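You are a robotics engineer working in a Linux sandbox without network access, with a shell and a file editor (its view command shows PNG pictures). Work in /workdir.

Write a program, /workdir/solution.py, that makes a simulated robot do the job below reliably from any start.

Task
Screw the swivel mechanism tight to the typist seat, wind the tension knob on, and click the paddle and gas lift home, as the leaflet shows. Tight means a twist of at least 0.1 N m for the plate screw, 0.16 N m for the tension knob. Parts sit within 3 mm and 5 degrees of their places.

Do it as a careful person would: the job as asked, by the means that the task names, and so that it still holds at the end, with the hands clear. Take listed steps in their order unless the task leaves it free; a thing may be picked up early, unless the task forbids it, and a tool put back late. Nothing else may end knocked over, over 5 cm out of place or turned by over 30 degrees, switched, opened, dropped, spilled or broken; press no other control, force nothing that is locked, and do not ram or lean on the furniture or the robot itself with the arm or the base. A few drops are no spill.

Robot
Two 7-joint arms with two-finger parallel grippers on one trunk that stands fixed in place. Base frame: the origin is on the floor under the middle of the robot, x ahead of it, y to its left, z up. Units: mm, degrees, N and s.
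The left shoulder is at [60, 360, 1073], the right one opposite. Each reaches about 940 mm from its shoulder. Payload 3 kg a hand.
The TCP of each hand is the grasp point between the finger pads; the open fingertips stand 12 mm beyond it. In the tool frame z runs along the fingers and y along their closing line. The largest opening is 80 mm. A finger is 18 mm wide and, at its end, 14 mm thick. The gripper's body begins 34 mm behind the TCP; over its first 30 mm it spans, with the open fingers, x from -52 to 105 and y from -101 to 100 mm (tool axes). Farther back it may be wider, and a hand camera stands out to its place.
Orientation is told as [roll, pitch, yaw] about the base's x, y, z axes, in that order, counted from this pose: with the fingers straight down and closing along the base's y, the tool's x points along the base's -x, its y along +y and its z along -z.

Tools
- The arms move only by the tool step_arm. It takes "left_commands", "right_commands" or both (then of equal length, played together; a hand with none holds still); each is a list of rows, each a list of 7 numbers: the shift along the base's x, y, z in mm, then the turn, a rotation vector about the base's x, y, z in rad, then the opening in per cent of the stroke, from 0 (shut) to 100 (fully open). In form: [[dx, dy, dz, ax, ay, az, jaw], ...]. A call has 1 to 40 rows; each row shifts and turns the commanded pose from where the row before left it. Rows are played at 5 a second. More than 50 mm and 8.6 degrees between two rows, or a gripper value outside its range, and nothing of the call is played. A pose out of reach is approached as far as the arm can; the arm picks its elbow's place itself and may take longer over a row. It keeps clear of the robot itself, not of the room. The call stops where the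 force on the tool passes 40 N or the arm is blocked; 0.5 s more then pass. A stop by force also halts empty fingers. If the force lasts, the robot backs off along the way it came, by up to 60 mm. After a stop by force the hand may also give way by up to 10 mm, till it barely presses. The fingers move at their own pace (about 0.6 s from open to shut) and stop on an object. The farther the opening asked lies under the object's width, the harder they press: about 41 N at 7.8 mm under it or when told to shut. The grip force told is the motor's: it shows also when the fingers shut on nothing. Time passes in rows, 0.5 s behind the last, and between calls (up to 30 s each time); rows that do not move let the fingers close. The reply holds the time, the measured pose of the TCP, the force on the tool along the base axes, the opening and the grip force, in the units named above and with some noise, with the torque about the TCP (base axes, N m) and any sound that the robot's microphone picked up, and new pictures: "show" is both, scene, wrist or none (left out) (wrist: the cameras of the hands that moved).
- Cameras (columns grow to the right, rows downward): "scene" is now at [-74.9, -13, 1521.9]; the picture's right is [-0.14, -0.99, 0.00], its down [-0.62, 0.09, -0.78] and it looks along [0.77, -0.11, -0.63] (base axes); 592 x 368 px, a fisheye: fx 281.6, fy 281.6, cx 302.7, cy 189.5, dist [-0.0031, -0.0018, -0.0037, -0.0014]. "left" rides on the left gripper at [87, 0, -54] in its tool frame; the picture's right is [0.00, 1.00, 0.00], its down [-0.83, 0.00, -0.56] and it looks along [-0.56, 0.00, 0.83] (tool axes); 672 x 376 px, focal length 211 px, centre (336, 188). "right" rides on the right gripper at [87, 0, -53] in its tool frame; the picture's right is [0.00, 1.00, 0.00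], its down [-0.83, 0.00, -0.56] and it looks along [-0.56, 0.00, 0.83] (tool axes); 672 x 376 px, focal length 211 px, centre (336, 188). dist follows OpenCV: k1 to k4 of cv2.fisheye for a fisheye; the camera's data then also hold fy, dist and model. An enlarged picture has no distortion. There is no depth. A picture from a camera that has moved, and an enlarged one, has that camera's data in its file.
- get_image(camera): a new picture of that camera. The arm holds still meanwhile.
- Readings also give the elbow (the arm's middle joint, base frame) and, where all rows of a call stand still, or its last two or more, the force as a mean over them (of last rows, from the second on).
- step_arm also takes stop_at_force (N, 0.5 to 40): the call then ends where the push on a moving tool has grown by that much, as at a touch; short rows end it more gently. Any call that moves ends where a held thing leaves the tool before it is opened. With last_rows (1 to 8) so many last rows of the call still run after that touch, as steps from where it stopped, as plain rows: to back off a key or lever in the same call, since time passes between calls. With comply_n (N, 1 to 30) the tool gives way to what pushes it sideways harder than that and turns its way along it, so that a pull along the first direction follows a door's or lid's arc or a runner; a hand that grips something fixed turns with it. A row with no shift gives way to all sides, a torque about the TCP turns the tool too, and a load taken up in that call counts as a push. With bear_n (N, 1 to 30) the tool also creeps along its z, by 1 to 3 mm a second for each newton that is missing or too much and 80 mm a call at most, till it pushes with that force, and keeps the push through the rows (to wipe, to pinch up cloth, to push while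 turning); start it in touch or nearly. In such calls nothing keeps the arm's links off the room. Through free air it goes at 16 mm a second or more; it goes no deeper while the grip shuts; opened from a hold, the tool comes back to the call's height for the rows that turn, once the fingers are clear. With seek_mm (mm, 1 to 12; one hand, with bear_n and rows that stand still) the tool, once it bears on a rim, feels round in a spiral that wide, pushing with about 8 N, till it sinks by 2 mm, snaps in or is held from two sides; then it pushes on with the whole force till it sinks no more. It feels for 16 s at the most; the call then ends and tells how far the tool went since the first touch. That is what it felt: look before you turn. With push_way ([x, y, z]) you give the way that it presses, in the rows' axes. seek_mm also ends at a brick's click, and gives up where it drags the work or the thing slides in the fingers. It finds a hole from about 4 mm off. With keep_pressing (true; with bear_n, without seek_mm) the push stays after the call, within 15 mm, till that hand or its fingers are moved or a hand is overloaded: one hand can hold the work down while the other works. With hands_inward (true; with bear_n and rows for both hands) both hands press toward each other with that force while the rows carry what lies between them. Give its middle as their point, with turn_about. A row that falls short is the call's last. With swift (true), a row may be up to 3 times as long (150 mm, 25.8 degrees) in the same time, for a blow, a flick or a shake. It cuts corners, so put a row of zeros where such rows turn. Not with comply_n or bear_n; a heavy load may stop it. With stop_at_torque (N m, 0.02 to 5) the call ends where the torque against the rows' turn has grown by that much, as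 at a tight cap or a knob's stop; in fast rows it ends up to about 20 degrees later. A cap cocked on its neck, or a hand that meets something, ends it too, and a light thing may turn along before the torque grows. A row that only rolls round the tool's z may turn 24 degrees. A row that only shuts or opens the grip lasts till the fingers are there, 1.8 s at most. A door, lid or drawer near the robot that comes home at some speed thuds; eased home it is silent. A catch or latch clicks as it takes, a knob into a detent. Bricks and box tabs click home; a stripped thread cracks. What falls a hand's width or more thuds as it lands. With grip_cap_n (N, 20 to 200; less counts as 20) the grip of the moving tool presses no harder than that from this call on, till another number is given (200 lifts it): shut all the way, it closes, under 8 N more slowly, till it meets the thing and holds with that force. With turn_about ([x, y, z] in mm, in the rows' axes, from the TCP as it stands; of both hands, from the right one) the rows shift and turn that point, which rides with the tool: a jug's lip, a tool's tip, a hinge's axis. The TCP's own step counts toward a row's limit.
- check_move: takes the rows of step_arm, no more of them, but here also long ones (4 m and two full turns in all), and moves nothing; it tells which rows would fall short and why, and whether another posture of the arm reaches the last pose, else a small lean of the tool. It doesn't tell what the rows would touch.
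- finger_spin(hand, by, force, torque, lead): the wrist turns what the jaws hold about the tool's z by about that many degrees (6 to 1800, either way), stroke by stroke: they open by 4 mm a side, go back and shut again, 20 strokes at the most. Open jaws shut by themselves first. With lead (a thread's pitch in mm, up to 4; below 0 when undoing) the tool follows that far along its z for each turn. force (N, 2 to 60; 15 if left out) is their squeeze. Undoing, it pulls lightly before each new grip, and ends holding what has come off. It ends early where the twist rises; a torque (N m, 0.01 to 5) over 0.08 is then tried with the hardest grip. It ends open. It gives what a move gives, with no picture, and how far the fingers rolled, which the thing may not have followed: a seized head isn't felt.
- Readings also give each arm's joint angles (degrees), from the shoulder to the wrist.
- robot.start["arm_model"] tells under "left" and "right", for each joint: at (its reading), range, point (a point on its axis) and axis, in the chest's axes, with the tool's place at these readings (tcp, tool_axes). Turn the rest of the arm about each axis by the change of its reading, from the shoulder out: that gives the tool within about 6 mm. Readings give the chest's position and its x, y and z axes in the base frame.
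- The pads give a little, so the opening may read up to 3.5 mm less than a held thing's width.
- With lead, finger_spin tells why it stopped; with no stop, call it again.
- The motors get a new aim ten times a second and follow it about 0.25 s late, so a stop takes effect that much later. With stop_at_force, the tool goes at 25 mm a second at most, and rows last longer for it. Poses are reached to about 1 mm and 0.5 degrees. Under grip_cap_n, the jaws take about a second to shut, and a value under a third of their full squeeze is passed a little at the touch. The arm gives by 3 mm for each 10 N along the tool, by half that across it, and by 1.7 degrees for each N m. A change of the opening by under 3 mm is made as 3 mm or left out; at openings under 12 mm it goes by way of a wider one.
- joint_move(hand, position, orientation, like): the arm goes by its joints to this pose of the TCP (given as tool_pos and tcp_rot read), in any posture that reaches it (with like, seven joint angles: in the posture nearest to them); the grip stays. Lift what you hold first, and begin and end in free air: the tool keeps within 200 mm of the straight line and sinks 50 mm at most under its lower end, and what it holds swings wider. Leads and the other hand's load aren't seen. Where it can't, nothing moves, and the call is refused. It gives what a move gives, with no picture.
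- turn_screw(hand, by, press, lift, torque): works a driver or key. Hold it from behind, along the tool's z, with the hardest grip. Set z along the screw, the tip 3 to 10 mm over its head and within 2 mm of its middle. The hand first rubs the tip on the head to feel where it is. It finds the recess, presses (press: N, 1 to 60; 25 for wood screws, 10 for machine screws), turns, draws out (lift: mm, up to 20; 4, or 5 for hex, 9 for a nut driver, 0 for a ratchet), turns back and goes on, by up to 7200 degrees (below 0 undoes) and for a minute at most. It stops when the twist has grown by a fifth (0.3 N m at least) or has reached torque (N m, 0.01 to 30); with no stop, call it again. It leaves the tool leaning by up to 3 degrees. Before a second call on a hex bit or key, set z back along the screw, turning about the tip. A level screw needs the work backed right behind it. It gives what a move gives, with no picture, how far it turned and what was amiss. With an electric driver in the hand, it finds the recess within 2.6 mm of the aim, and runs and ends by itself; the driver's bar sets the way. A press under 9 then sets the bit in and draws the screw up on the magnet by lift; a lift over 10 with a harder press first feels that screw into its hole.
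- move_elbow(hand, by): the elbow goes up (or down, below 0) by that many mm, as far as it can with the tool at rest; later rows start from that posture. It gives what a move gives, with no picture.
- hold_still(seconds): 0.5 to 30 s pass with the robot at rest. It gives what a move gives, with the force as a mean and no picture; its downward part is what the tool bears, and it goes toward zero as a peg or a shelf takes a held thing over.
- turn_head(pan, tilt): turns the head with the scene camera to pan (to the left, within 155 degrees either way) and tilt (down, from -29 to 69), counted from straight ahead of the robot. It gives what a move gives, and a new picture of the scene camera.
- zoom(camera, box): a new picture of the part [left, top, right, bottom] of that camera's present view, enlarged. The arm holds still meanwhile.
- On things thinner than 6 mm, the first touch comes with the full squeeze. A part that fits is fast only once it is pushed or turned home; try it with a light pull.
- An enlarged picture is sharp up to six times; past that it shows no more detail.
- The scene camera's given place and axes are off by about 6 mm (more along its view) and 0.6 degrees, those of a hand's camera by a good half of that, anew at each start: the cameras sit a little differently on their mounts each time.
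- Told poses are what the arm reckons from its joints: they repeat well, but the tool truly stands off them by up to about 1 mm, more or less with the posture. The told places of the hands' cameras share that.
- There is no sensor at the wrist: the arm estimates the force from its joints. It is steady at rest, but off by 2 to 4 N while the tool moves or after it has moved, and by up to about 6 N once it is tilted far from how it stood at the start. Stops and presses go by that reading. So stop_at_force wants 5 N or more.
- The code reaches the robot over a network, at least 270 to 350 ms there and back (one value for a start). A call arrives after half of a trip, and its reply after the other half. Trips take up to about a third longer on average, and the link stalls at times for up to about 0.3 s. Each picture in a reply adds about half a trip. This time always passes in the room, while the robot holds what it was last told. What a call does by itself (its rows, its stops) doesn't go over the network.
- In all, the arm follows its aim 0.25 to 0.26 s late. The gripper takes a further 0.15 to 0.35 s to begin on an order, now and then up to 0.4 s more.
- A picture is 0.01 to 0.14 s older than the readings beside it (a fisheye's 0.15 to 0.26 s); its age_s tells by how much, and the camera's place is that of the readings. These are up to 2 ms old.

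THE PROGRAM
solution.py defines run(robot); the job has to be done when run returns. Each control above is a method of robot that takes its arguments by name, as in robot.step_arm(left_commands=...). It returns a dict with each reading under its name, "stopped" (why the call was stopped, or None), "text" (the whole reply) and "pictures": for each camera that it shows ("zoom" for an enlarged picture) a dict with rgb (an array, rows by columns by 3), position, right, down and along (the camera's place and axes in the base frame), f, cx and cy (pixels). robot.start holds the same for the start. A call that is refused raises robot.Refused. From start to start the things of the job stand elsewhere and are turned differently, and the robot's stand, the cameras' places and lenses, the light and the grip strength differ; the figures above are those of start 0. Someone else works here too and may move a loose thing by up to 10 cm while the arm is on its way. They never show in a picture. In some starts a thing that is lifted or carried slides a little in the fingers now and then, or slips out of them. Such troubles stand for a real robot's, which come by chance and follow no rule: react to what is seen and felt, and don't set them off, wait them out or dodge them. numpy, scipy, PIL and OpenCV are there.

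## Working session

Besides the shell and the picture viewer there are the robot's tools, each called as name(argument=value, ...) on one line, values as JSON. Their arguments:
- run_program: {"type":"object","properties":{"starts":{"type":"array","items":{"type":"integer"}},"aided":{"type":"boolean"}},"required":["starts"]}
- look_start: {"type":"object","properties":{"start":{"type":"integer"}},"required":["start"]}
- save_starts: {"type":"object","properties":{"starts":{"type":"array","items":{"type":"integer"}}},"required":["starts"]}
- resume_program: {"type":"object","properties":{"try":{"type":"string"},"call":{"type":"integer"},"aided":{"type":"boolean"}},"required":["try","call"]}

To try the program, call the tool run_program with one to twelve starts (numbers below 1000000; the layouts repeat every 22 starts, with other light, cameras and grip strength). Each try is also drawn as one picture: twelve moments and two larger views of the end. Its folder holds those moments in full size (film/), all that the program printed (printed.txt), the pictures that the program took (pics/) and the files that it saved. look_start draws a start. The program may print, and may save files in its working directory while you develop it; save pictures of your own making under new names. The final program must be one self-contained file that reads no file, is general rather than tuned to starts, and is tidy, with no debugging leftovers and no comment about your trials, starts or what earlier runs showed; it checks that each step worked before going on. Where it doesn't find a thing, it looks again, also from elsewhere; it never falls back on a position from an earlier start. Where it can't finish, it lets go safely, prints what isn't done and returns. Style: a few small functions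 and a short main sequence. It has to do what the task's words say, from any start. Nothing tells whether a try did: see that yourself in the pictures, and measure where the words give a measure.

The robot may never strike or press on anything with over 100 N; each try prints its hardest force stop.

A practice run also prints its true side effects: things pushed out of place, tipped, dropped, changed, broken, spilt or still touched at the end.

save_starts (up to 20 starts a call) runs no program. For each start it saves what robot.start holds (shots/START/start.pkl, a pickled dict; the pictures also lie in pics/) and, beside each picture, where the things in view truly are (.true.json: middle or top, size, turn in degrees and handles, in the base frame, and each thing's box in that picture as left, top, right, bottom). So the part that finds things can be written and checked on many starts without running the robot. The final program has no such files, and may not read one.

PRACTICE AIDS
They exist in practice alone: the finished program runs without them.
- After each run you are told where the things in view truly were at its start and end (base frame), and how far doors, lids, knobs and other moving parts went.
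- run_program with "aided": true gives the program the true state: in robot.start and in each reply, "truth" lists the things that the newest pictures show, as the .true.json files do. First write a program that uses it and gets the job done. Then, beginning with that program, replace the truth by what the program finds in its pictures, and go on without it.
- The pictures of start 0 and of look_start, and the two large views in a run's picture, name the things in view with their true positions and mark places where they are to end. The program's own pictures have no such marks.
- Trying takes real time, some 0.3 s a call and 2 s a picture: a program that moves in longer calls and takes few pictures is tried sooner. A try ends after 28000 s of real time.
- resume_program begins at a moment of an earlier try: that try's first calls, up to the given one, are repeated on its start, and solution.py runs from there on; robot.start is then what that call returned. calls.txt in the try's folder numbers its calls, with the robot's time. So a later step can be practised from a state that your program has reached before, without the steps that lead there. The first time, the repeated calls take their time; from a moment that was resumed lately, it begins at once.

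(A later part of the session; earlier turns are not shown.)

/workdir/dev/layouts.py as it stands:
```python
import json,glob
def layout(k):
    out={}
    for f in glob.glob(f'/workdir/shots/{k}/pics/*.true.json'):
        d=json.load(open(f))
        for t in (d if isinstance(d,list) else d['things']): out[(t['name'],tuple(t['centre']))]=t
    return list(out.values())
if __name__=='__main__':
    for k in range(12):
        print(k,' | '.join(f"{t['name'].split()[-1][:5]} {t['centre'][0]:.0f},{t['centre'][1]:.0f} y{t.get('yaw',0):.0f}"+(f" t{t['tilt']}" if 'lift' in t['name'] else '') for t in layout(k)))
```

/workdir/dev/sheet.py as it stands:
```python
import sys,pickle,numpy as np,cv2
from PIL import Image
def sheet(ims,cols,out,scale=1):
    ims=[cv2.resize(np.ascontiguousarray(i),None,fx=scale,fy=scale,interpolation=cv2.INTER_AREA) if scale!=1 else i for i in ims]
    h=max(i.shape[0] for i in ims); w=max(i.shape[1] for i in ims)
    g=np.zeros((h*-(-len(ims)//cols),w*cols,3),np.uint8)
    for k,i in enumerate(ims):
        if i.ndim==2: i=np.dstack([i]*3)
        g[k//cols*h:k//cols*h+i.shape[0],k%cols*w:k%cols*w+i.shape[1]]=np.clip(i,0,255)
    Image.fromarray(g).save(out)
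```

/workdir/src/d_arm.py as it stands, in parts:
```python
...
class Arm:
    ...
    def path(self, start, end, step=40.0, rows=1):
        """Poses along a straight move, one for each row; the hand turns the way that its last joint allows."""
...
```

```bash
cd /workdir; python3 -c "
import sys; sys.path.insert(0,'dev')
from layouts import layout
for k in (0,3,5):
  for t in layout(k):
    if t['name'] not in ('plate screw',): print(k,{a:b for a,b in t.items() if a!='box'})
"; python3 - <<'E'
import sys; sys.path.insert(0,'/workdir/dev')
from sheet import sheet
import numpy as np
from PIL import Image
sheet([np.array(Image.open(f'/workdir/runs/002_start0/pics/{n}_zoom.png').convert('RGB')) for n in ('003','004','005','008','010','011')],2,'/workdir/my/a.png',1)
E
```

```text
0 {'name': 'typist seat', 'centre': [781.0, -90.0, 767.0], 'size': [349.0, 324.0, 55.0], 'yaw': -90.0, 'tilt': 0, 'foot_top_z': [740.0, 795.0]}
0 {'name': 'swivel mechanism', 'centre': [672.0, 225.0, 770.0], 'size': [216.0, 148.0, 60.0], 'yaw': 93.0, 'tilt': 0, 'foot_top_z': [740.0, 800.0]}
0 {'name': 'tension knob', 'centre': [833.0, 153.0, 754.0], 'size': [40.0, 40.0, 29.0], 'yaw': 145.0, 'tilt': 0, 'foot_top_z': [740.0, 769.0]}
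0 {'name': 'lever paddle', 'centre': [816.0, 296.0, 750.0], 'size': [83.0, 41.0, 20.0], 'yaw': -133.0, 'tilt': 0, 'foot_top_z': [740.0, 760.0]}
0 {'name': 'short gas lift', 'centre': [786.0, -383.0, 765.0], 'size': [50.0, 50.0, 195.0], 'yaw': 2.0, 'tilt': 91, 'foot_top_z': [731.0, 799.0]}
0 {'name': 'electric cross screwdriver', 'centre': [855.0, -362.0, 899.0], 'size': [42.0, 42.0, 134.0], 'yaw': -90.0, 'tilt': 0, 'foot_top_z': [832.0, 966.0]}
3 {'name': 'typist seat', 'centre': [768.0, -82.0, 767.0], 'size': [349.0, 324.0, 55.0], 'yaw': -94.0, 'tilt': 0, 'foot_top_z': [740.0, 795.0]}
3 {'name': 'swivel mechanism', 'centre': [678.0, 225.0, 770.0], 'size': [216.0, 148.0, 60.0], 'yaw': -172.0, 'tilt': 0, 'foot_top_z': [740.0, 800.0]}
3 {'name': 'tension knob', 'centre': [847.0, 159.0, 754.0], 'size': [40.0, 40.0, 29.0], 'yaw': -132.0, 'tilt': 0, 'foot_top_z': [740.0, 769.0]}
3 {'name': 'lever paddle', 'centre': [895.0, 248.0, 750.0], 'size': [83.0, 41.0, 20.0], 'yaw': -10.0, 'tilt': 0, 'foot_top_z': [740.0, 760.0]}
3 {'name': 'short gas lift', 'centre': [718.0, -408.0, 837.0], 'size': [50.0, 50.0, 195.0], 'yaw': -176.0, 'tilt': 0, 'foot_top_z': [740.0, 935.0]}
3 {'name': 'electric cross screwdriver', 'centre': [805.0, -362.0, 899.0], 'size': [42.0, 42.0, 134.0], 'yaw': -90.0, 'tilt': 0, 'foot_top_z': [832.0, 966.0]}
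3 {'name': 'cross screwdriver', 'centre': [805.0, -447.0, 841.0], 'size': [32.0, 28.0, 190.0], 'yaw': -90.0, 'tilt': 1, 'foot_top_z': [746.0, 936.0]}
3 {'name': 'way bar (green end pushed in: it drives in; red: o', 'centre': [800.0, -362.0, 848.0], 'moves': 'slides', 'axis': [-1.0, 0.0, -0.01], 'now': 5.0, 'shut_open': [-5.0, 5.0]}
5 {'name': 'typist seat', 'centre': [731.0, 9.0, 767.0], 'size': [349.0, 324.0, 55.0], 'yaw': -90.0, 'tilt': 0, 'foot_top_z': [740.0, 795.0]}
5 {'name': 'swivel mechanism', 'centre': [675.0, 309.0, 770.0], 'size': [216.0, 148.0, 60.0], 'yaw': 88.0, 'tilt': 0, 'foot_top_z': [740.0, 800.0]}
5 {'name': 'tension knob', 'centre': [801.0, 301.0, 754.0], 'size': [40.0, 40.0, 29.0], 'yaw': -42.0, 'tilt': 0, 'foot_top_z': [740.0, 769.0]}
5 {'name': 'lever paddle', 'centre': [885.0, 331.0, 750.0], 'size': [83.0, 41.0, 20.0], 'yaw': -180.0, 'tilt': 0, 'foot_top_z': [740.0, 760.0]}
5 {'name': 'short gas lift', 'centre': [547.0, -404.0, 765.0], 'size': [50.0, 50.0, 195.0], 'yaw': 89.0, 'tilt': 91, 'foot_top_z': [734.0, 795.0]}
5 {'name': 'electric cross screwdriver', 'centre': [805.0, -263.0, 899.0], 'size': [42.0, 42.0, 134.0], 'yaw': -90.0, 'tilt': 0, 'foot_top_z': [832.0, 966.0]}
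5 {'name': 'way bar (green end pushed in: it drives in; red: o', 'centre': [800.0, -263.0, 848.0], 'moves': 'slides', 'axis': [-1.0, 0.0, -0.01], 'now': 5.0, 'shut_open': [-5.0, 5.0]}
5 {'name': 'cross screwdriver', 'centre': [805.0, -348.0, 841.0], 'size': [32.0, 28.0, 190.0], 'yaw': -90.0, 'tilt': 1, 'foot_top_z': [746.0, 936.0]}
5 {'name': 'electric cross screwdriver shaft', 'centre': [806.0, -263.0, 795.0], 'moves': 'turns', 'axis': [-0.01, 0.0, 1.0], 'pivot': [806.0, -263.0, 746.0], 'now': -0.0, 'shut_open': [0.0, 360.0]}
```

View /workdir/my/a.png

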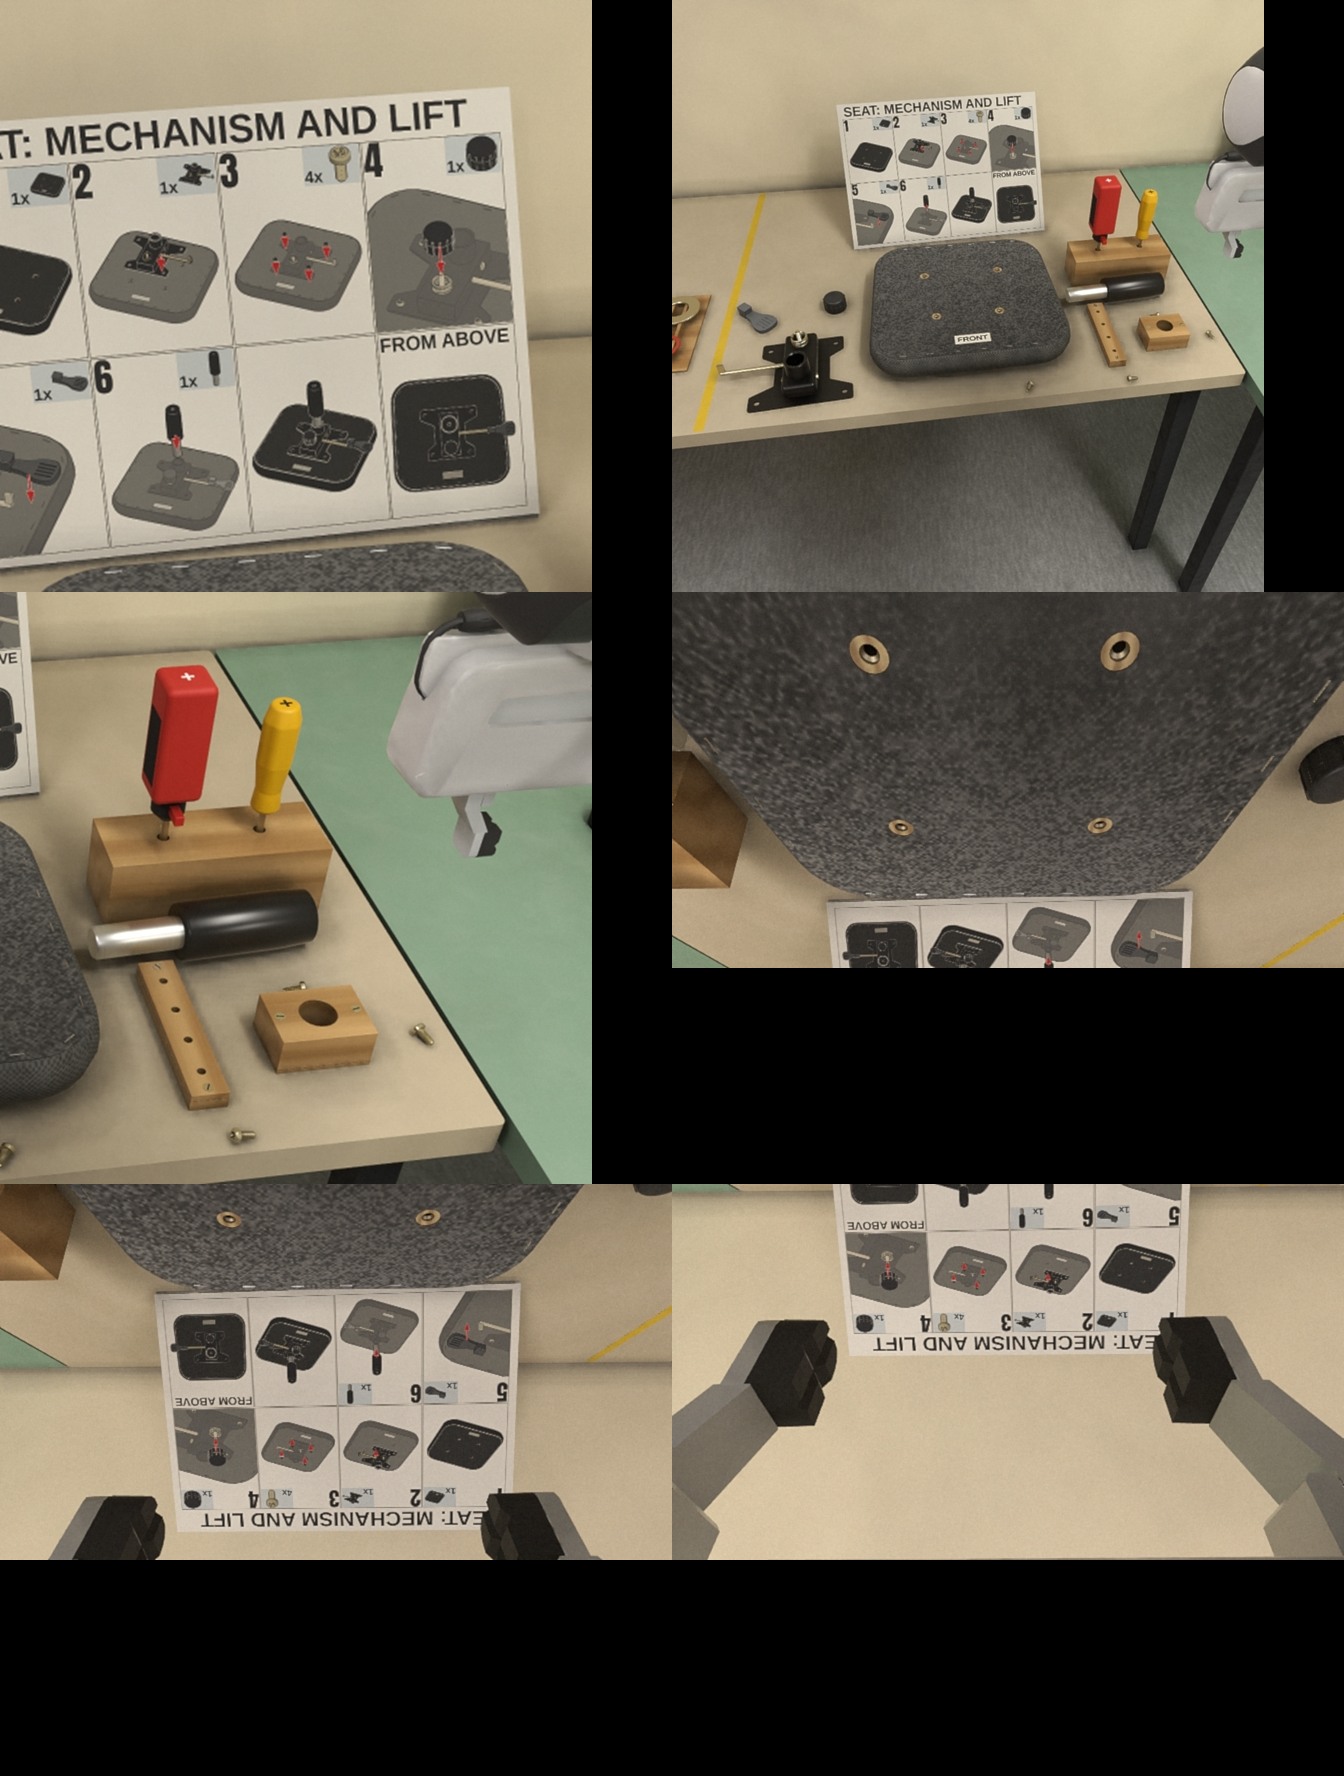

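```bash
cd /workdir; for f in e9 e10 e11 e12 e13 e14 e15; do echo "#### $f"; cat dev/$f.py; done; grep -n "def " dev/explib.py
```

```text
#### e9
def down_view(X,height,yaw,lean=34):
    R=rpy2R([0,lean,yaw]); cam=np.array(X,float)+[0,0,height]
    return cam-R@[87,0,-54],R
def run(robot):
    b=Bot(robot)
    T=b.truth()
    c=np.array([t for t in T if t['name']=='typist seat'][0]['centre'])+[0,0,28]
    d=np.array([t for t in T if t['name']=='electric cross screwdriver'][0]['centre'])
    home={'left':[350,450,1150],'right':[350,-450,1150]}
    go2(b,home['left'],None,home['right'],None)
    r=b.call('turn_head',pan=0,tilt=42)
    SHOTS.append(dict(name='head',hand='scene',pic=r['pictures']['scene'],truth=r.get('truth')))
    for box in ([170,100,440,290],[150,120,290,260],[240,120,380,260],[330,120,470,260]):
        r=robot.zoom(camera='scene',box=box)
        SHOTS.append(dict(name='headzoom',hand='scene',pic=r['pictures']['zoom'],truth=r.get('truth')))
    for h in ('left','right'):
        S=np.array([60,360 if h=='left' else -360])
        az=np.degrees(np.arctan2(c[1]-S[1],c[0]-S[0]))
        for lean,daz,roll,dist in ((20,0,0,170),(20,0,80,170),(20,0,-80,170),(35,-40,-50,170),(35,40,50,170)):
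            p,R=aim(c,dist,lean,az+daz,roll)
            b.go(h,p,R)
            shot(b,h,c,210,'seat')
        if h=='left':
            spots=[(640,c[1]+300),(800,c[1]+300)]
        else:
            spots=[(d[0]-230,d[1]+200),(d[0]-220,d[1]-50),(d[0]-110,d[1]-50)]
        for x,y in spots:
            p,R=down_view([x,y,740],330,0,15)
            print(round(reach(h,p,R)),end=' ')
            b.go(h,p,R)
            if h=='left':
                shot(b,h,[x+30,y,740],330,'left')
            else:
                for dx,dy in ((-50,0),(50,0)): shot(b,h,[x+dx,y+dy,740],170,'right')
        b.go(h,home[h],rpy2R([0,0,0]))
#### e10
def run(robot):
    R=dict(robot.start); left,right=Arm(robot,'left',R),Arm(robot,'right',R)
    left.move(hand_at((350,450,1150),180))
    T=truth(robot); seat=level(*[t for t in T if t['name']=='typist seat'][0]['centre'][:2],795,[t for t in T if t['name']=='typist seat'][0]['yaw'])
    seat=calib(right,seat); a=right
    p=np.array([579,-351,740.])
    a.move(hand_at(p+[0,0,200],180)); a.move(look_pose(p,150,180,15))
    v=keep(a.shoot(p,25),'bench'); screw,sc,sh=screw_in(v,p,15); draw(v,'bench',SCREW,screw); print(at(screw),sc,sh)
    head=bearing(screw[:3,2]); print('head dir',head)
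    g=hand_at([*apply(screw,[0,0,0])[:2],740+FINGERTIP+1.2],head)
    a.opening=26; a.move(shift(z=60)@g,shift(z=5)@g); a.move(g,step=2); show(a,'down')
    print('w',a.grip(0,grip_cap_n=20)); show(a,'grip')
    a.move(shift(z=110)@g); draw(keep(a.shoot(apply(a.pose,[0,0,6]),20),'held'),'held')
    spot=apply(seat,[-90,-162+30,0]); out=yaw_of(seat)-90
    d=hand_at(spot+[0,0,FINGERTIP+1.6],out)
    a.move(shift(z=55)@d,shift(z=5)@d); a.move(d,step=2); show(a,'lay'); a.grip(26)
    a.move(shift(z=60)@d)
    a.move(look_pose(spot,130,out,15))
    v=keep(a.shoot(spot,25),'seat'); screw,sc,sh=screw_in(v,spot,15); draw(v,'seat',SCREW,screw); print(at(screw),spot,sc,sh)
    head=bearing(screw[:3,2]); print('head dir',head)
    lean=72
    hand=hand_at((0,0,0),head+180,-lean)
    g=shift(*at(screw)[:2],spot[2]+1.2)@shift(*-apply(hand,[-9,0,12.5]))@hand@shift(z=3)
    g[2,3]=spot[2]+1.2-apply(hand,[-9,0,12.5])[2]
    a.move(hand_at(spot+[-50,0,150],head+180,0)); show(a,'turned')
    a.move(shift(-50,0,80)@g); show(a,'leaned')
    a.move(shift(z=25)@g); show(a,'over')
    v=keep(a.shoot(at(screw),20),'over'); draw(v,'over',SCREW,screw)
    a.move(shift(z=4)@g,step=5); print(a.feel(g)); show(a,'at')
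    v=keep(a.shoot(at(screw),20),'at'); draw(v,'at',SCREW,screw)
    print('w',a.grip(0,grip_cap_n=200)); show(a,'grip')
    inhand=inverse(a.pose)@screw; print(inhand)
    v=keep(a.shoot(at(screw),20),'gripped'); draw(v,'gripped',SCREW,screw)
    a.move(shift(z=100)@g)
    a.move(hand_at(spot+[50,0,80],head+180,0))
    v=keep(a.shoot(apply(a.pose@inhand,[0,0,-5]),20),'held2'); draw(v,'held2',SCREW,a.pose@inhand)
    tell(robot,'plate','right')
    save(seat=seat,mount=a.mount,inhand=inhand)
#### e11
def run(robot):
    left,a,S=resume(robot,'/tmp/s013.pkl'); seat=S['seat']; a.mount=S['mount']; inhand=S['inhand']; a.opening=0
    hole=apply(seat,HOLES[0]); print(hole)
    a.move(hand_at(hole+[0,0,50],0))
    v=keep(a.shoot(apply(a.pose@inhand,[0,0,-5]),20),'held')
    P=a.pose
    def place(x): return P@shift(x[0],x[1],x[2])@turn('y',x[3])@turn('x',x[4])
    x,sh=fit_outline([(v,np.log(v.gold().clip(0)+30))],SCREW,place,(-5,0,8.3,-174,0),(2,1.5,1,.6,.4)); print(x,sh)
    draw(v,'held',SCREW,place(x)); inhand=inverse(P)@place(x)
    lean=-(180+x[3])
    h=hand_at((0,0,0),0,lean); print((h@inhand)[:3,2])
    if (h@inhand)[2,2]<.999: h=hand_at((0,0,0),0,-lean); print((h@inhand)[:3,2])
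    g=shift(*hole-apply(h@inhand,[0,0,-SCREW_TIP]))@h
    a.move(shift(z=10)@g); a.settle(shift(z=1)@g); show(a,'over')
    v=keep(a.shoot(hole,20),'over'); draw(v,'over',SCREW,a.pose@inhand,[hole])
    for k in range(7):
        a.move(shift(z=-k)@g); show(a,f'{k}')
        if a.force[2]>6: break
    v=keep(a.shoot(hole,20),'in'); draw(v,'in',SCREW,a.pose@inhand,[hole])
    a.grip(22); v=keep(a.shoot(hole,20),'free'); draw(v,'free',marks=[hole]); tell(robot,'plate','right')
    a.move(shift(z=20)@a.aim)
    v=keep(a.shoot(hole,20),'free2'); draw(v,'free2',marks=[hole])
    save(seat=seat,mount=a.mount,inhand=inhand)
#### e12
def run(robot):
    left,a,S=resume(robot,'/tmp/s013.pkl'); seat=S['seat']; a.mount=S['mount']; a.opening=22
    hole=apply(seat,HOLES[0])
    def head(tag):
        v=keep(a.shoot(hole+[0,0,5],20),tag)
        place=lambda x: shift(*hole+x)
        x,sh=fit_outline([(v,np.log(v.gold().clip(0)+30))],SCREW[:1],place,(0,.5,9),(2,1.5,1,.6,.4)); print(x,sh)
        draw(v,tag,SCREW[:1],place(x))
    a.move(hand_at(hole+[0,.5,40],180)); head('before')
    a.settle(hand_at(hole+[0,.5,7.6+12.5],180)); show(a,'at'); head('at')
    for k in range(3):
        r=a.use('finger_spin',by=1800,force=15,lead=1,torque=.15); brief(r); show(a,'spun')
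        tell(robot,'plate','right'); draw(a.shoot(hole+[0,0,5],20),'spun')
#### e13
def run(robot):
    left,a,S=resume(robot,'/tmp/s013.pkl'); seat=S['seat']; a.mount=S['mount']; a.opening=22
    hole=apply(seat,HOLES[0])
    def tq(tag):
        r=a.call('hold_still',seconds=.5)
        print(tag,r['right_tcp_rot'][2],r['right_torque'],r['right_contact_force'],a.width,r['right_gripper_force'],[t['yaw'] for t in truth(robot,'plate','right')])
    g=hand_at([*at(a.pose)[:2],808.6],180+45); a.move(g); tq('open')
    a.grip(0); tq('shut')
    for k in range(1,9):
        a.move(g@turn('z',4*k),step=2); tq(k)
    g=g@turn('z',32)
    for k in range(1,9):
        a.move(g@turn('z',-5*k),step=2); tq(-k)
    a.grip(22); tq('open')
#### e14
def run(robot):
    left,a,S=resume(robot,'/tmp/s013.pkl'); seat=S['seat']; a.mount=S['mount']; a.opening=80
    d=np.array([855,-360,900.])
    for t in truth(robot):
        if 'driver' in t['name'] or 'bar' in t['name']: print(t)
    a.move(shift(z=200)@a.aim)
    for k,(p,dist,yaw,lean) in enumerate(((d,260,180,-30),(d,260,130,-20),(d,260,230,-20),(d+[0,0,66],190,180,-5),(d+[0,0,66],190,100,0),(d+[0,0,66],190,260,0))):
        g=look_pose(p,dist,yaw,lean); g2=g.copy(); g2[2,3]=1060
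        print(at(g),a.stretch(g))
        h=a.aim.copy(); h[2,3]=1060
        a.play(a.path(a.aim,h)+a.path(h,g2)+a.path(g2,g))
        draw(keep(a.shoot(p,130 if k<3 else 60),'drv'),'drv',marks=[d+[0,0,66]])
#### e15
def run(robot):
    left,a,S=resume(robot,'/tmp/s013.pkl'); seat=S['seat']; a.mount=S['mount']; a.opening=64
    top=np.array([855.3,-360,966.])
    a.move(shift(z=200)@a.aim); a.move(hand_at(top+[-60,0,60],180,15)); show(a,'near')
    g=hand_at(top-[0,0,16],180,15)
    a.move(shift(z=45)@g); draw(keep(a.shoot(top,60),'drv'),'drv',marks=[top]); show(a,'over')
    a.move(g,step=10); show(a,'at'); a.grip(0,grip_cap_n=200); show(a,'grip')
    tip=apply(inverse(a.pose),top-[0,0,208])
    draw(keep(a.shoot(top-[0,0,160],60),'drv'),'drv',marks=[top-[0,0,160]])
    a.move(shift(z=80)@g,step=10); show(a,'up')
    draw(keep(a.shoot(top-[0,0,160],60),'drv'),'drv',marks=[apply(a.pose,tip)])
    hole=apply(seat,HOLES[0])
    h=hand_at((0,0,0),bearing(hole-a.shoulder)+180,15); g=shift(*hole-apply(h,tip))@h
    a.move(shift(z=60)@g); a.move(shift(z=22)@g); show(a,'over')
    draw(keep(a.shoot(hole+[0,0,20],30),'drv'),'drv',marks=[apply(a.pose,tip),hole+[0,0,12]])
    for t in truth(robot):
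        if 'driver' in t['name'] or 'bar' in t['name']: print(t)
    save(seat=seat,mount=a.mount,tip=tip)
5:def rpy2R(a): return Rot.from_euler('xyz',a,degrees=True).as_matrix()@DOWN
6:def R2rpy(R): return Rot.from_matrix(R@DOWN).as_euler('xyz',degrees=True)
7:def proj(p,X):
11:def reach(side,pos,R):
17:    def __init__(s,robot):
20:    def call(s,name,**k):
22:    def pose(s,h): return np.array(s.st[h+'_tool_pos']), rpy2R(s.st[h+'_tcp_rot'])
23:    def go(s,h,pos=None,R=None,jaw=None,step=40,**k):
35:    def show(s,h,tag=''):
37:    def lookpose(s,X,dist,rpy):
40:    def zoom(s,h,X,w,name,rot=True):
50:    def truth(s,name=None,cam='scene'):
55:    def rows(s,h,rows,**k):
59:def brief(r):
61:def go2(b,pl,Rl,pr,Rr,jl=None,jr=None,step=40,**k):
73:def aim(X,dist,lean,az,roll):
77:def shot(b,h,X,w,name):
```

```bash
cd /workdir; cat dev/explib.py | sed -n 30,85p; cat runs/018_start0/printed.txt | cut -c1-250 | tail -20; cat runs/019_start0/printed.txt | cut -c1-330 | tail -22; ls runs/01[3-9]_start0/*.png
```

```text
        rows=[[float(v) for v in r] for r in rows]
        while rows:
            r=s.call('step_arm',**{h+'_commands':rows[:40]},**k); rows=rows[40:]
            if r['stopped']: print('STOP',r['stopped']); break
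        return r
    def show(s,h,tag=''):
        print(tag,s.st['clock'],s.st[h+'_tool_pos'],s.st[h+'_tcp_rot'],'F',s.st[h+'_contact_force'],'T',s.st[h+'_torque'],'w',s.st[h+'_gripper_width'],s.st[h+'_gripper_force'],'q',s.st[h+'_joint angles'])
    def lookpose(s,X,dist,rpy):
        R=rpy2R(rpy); along=R@np.array([-.56,0,.83])
        return np.array(X)-along*dist-R@np.array([87,0,-54]),R
    def zoom(s,h,X,w,name,rot=True):
        p,R=s.pose(h)
        cam=dict(position=p+R@[87,0,-54],right=R@[0,1,0],down=R@[-.83,0,-.56],along=R@[-.56,0,.83],f=211,cx=336,cy=188)
        u,v=proj(cam,X); hh=w*211/((np.array(X)-cam['position'])@cam['along'])/2
        hv=hh; hh=hh*672/376
        u=np.clip(u,hh,672-hh); v=np.clip(v,hv,376-hv)
        r=s.r.zoom(camera=h,box=[float(x) for x in (u-hh,v-hv,u+hh,v+hv)])
        a=r['pictures']['zoom']['rgb']
        Image.fromarray(a[::-1,::-1] if rot else a).save(name+'.png')
        return r['pictures']['zoom']
    def truth(s,name=None,cam='scene'):
        r=s.r.get_image(camera=cam)
        out=[t for t in r['truth'] if name is None or t['name'].startswith(name)]
        if name: print('TRUTH',[(t['name'][:10],t['centre'],t.get('yaw'),t.get('tilt')) for t in out])
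        return out
    def rows(s,h,rows,**k):
        r=s.call('step_arm',**{h+'_commands':[[float(v) for v in x] for x in rows]},**k)
        s.jaw[h]=rows[-1][6]
        return r
def brief(r):
    print(' | '.join(l for l in r['text'].split('\n') if not l.startswith(('left','right','chest','head','clock'))), '| stopped:',r['stopped'])
def go2(b,pl,Rl,pr,Rr,jl=None,jr=None,step=40,**k):
    D={}
    for h,p,R,j in (('left',pl,Rl,jl),('right',pr,Rr,jr)):
        p0,R0=b.pose(h)
        if j is not None: b.jaw[h]=j
        D[h]=(np.array(p)-p0, Rot.from_matrix((R if R is not None else R0)@R0.T).as_rotvec())
    n=int(max(max(1,np.ceil(np.linalg.norm(d)/step),np.ceil(np.linalg.norm(w)/.14)) for d,w in D.values()))
    r=b.call('step_arm',**{h+'_commands':[[float(v) for v in (*(d/n),*(w/n),b.jaw[h])]]*n for h,(d,w) in D.items()},**k)
    if r['stopped']: print('STOP',r['stopped'])
    return r
import pickle
SHOTS=[]
def aim(X,dist,lean,az,roll):
    """tool z aimed at X from a side: az = direction in which it points, lean from vertical"""
    R=Rot.from_euler('z',az,degrees=True).as_matrix()@rpy2R([0,-lean,0])@Rot.from_euler('z',roll,degrees=True).as_matrix()
    return np.array(X)-R[:,2]*dist,R
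def shot(b,h,X,w,name):
    p,R=b.pose(h)
    cam=dict(position=p+R@[87,0,-54],right=R@[0,1,0],down=R@[-.83,0,-.56],along=R@[-.56,0,.83],f=211,cx=336,cy=188)
    u,v=proj(cam,X); hv=min(188,w*211/((np.array(X)-cam['position'])@cam['along'])/2); hh=hv*672/376
    u=np.clip(u,hh,672-hh); v=np.clip(v,hv,376-hv)
    r=b.r.zoom(camera=h,box=[float(x) for x in (u-hh,v-hv,u+hh,v+hv)])
    SHOTS.append(dict(name=name,hand=h,pic=r['pictures']['zoom'],tcp=p,R=R,q=b.st[h+'_joint angles'],w=b.st[h+'_gripper_width'],truth=r.get('truth')))
    pickle.dump(SHOTS,open('shots.pkl','wb'))
    return r['pictures']['zoom']
near 102.2 [796.9, -360.9, 1024.2] [-0.2, -14.8, 0.0] F [2.1, 1.6, 0.7] w 64.0 0.0 q [-5, 28, 6, 90, -4, 46, 2]
over 103.7 [854.8, -360.4, 995.4] [0.2, -14.8, 0.1] F [1.0, 0.6, -2.4] w 64.0 0.0 q [-4, 42, 5, 72, -4, 51, 2]
at 106.2 [855.0, -359.7, 950.1] [0.2, -14.9, 0.1] F [-0.9, 2.2, 1.9] w 64.0 0.1 q [-5, 44, 7, 74, -6, 46, 3]
grip 108.5 [855.0, -359.8, 950.4] [0.2, -14.9, 0.1] F [-0.9, 1.6, 1.8] w 42.0 41.3 q [-5, 44, 7, 74, -6, 46, 3]
up 111.7 [855.0, -360.3, 1030.7] [0.2, -14.9, 0.1] F [2.3, 0.2, -4.2] w 42.0 40.5 q [-5, 40, 8, 69, -6, 55, 2]
over 116.5 [722.9, -31.2, 1009.0] [0.1, -14.9, 26.5] F [0.2, -0.5, -1.7] w 42.0 40.8 q [12, 30, 16, 90, -11, 45, 6]
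{'name': 'electric cross screwdriver', 'centre': [723.0, -33.0, 958.0], 'size': [42.0, 42.0, 134.0], 'yaw': -64.0, 'tilt': 0, 'foot_top_z': [891.0, 1025.0]}
{'name': 'way bar (green end pushed in: it drives in; red: o', 'centre': [719.0, -35.0, 908.0], 'moves': 'slides', 'axis': [-0.9, -0.44, 0.0], 'now': 5.0, 'shut_open': [-5.0, 5.0]}
{'name': 'electric cross screwdriver shaft', 'centre': [723.0, -33.0, 854.0], 'moves': 'turns', 'axis': [0.0, 0.01, 1.0], 'pivot': [723.0, -34.0, 805.0], 'now': 0.0, 'shut_open': [0.0, 360.0]}
1 120.7 [ 722.6  -31.1 1008.8] [-1.   0.2 -0.2] [-0.25, 0.0, -0.11] [(None, [723.0, -34.0, 798.0], -20.0), (0.0, [723.0, -34.0, 854.0], None)]
  > 
2 122.7 [ 722.5  -31.2 1008.7] [-0.7 -0.1  0.8] [-0.44, -0.11, -0.15] [(None, [723.0, -34.0, 798.0], -20.0), (0.0, [723.0, -34.0, 854.0], None)]
  > 
3 124.7 [ 722.4  -30.5 1008.1] [-0.4 -0.6  5.6] [-0.6, 0.09, -0.12] [(None, [723.0, -34.0, 797.0], 29.0), (-313.9, [723.0, -33.0, 853.0], None)]
  > 
4 126.7 [ 722.8  -31.4 1006.3] [1.4 0.5 7.6] [-0.54, 0.41, -0.15] [(None, [723.0, -34.0, 795.0], 69.0), (-997.4, [723.0, -34.0, 851.0], None)]
  > 
5 129.4 [ 722.8  -30.7 1004.1] [ 2.  -1.5  7.7] [-0.58, 0.43, -0.1] [(None, [723.0, -34.0, 793.0], 2.0), (-1830.5, [723.0, -34.0, 848.0], None)]
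  > 
6 131.5 [ 723.   -30.7 1002.6] [ 0.4 -0.5  7.9] [-0.58, 0.23, 0.56] [(None, [723.0, -34.0, 793.0], -20.0), (-1854.2, [723.0, -34.0, 848.0], None)]
  > heard: click
7 133.5 [ 723.   -30.7 1002.6] [ 0.1 -0.4  9.5] [-0.59, 0.25, 0.47] [(None, [723.0, -34.0, 793.0], -20.0), (-1854.2, [723.0, -34.0, 848.0], None)]
  > 
8 135.4 [ 723.   -30.7 1002.7] [ 0.3 -0.5 10.8] [-0.57, 0.27, 0.49] [(None, [723.0, -34.0, 793.0], -20.0), (-1854.1, [723.0, -34.0, 848.0], None)]
  > 
9 138.2 [ 723.1  -30.9 1002.7] [ 1.3 -2.6 14.6] [-0.68, 0.29, 1.01] [(None, [723.0, -34.0, 793.0], -20.0), (-1854.1, [723.0, -34.0, 848.0], None)]
  > 
10 140.2 [ 722.8  -30.8 1002.7] [ 2.2 -2.9 20.5] [-0.61, 0.31, 1.46] [(None, [723.0, -34.0, 793.0], -20.0), (-1854.0, [723.0, -33.0, 848.0], None)]
  > 
runs/013_start0/d00_bench.png
runs/013_start0/d01_held.png
runs/013_start0/d02_seat.png
runs/013_start0/d03_over.png
runs/013_start0/d04_at.png
runs/013_start0/d05_gripped.png
runs/013_start0/d06_held2.png
runs/013_start0/film.png
runs/014_start0/d00_held.png
runs/014_start0/d01_over.png
runs/014_start0/d02_in.png
runs/014_start0/d03_free.png
runs/014_start0/d04_free2.png
runs/014_start0/film.png
runs/015_start0/d00_before.png
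runs/015_start0/d01_at.png
runs/015_start0/d02_spun.png
runs/015_start0/d03_spun.png
runs/015_start0/d04_spun.png
runs/015_start0/film.png
runs/016_start0/film.png
runs/017_start0/d00_drv.png
runs/017_start0/d01_drv.png
runs/017_start0/d02_drv.png
runs/017_start0/d03_drv.png
runs/017_start0/d04_drv.png
runs/017_start0/d05_drv.png
runs/017_start0/film.png
runs/018_start0/d00_drv.png
runs/018_start0/d01_drv.png
runs/018_start0/d02_drv.png
runs/018_start0/d03_drv.png
runs/018_start0/film.png
runs/019_start0/d00_drv.png
runs/019_start0/d01_drv.png
runs/019_start0/film.png
```

```bash
cd /workdir; python3 - <<'E'
import sys,glob; sys.path.insert(0,'/workdir/dev')
from sheet import sheet
import numpy as np
from PIL import Image
fs=['013_start0/d03_over','013_start0/d06_held2','014_start0/d01_over','014_start0/d03_free','018_start0/d01_drv','018_start0/d03_drv']
sheet([np.array(Image.open(f'/workdir/runs/{n}.png').convert('RGB')) for n in fs]+[np.array(Image.open(f).convert('RGB')) for f in glob.glob('/workdir/shots/3/pics/*scene.png')],3,'/workdir/my/a.png',.7)
E
```

```text
(no output)
```

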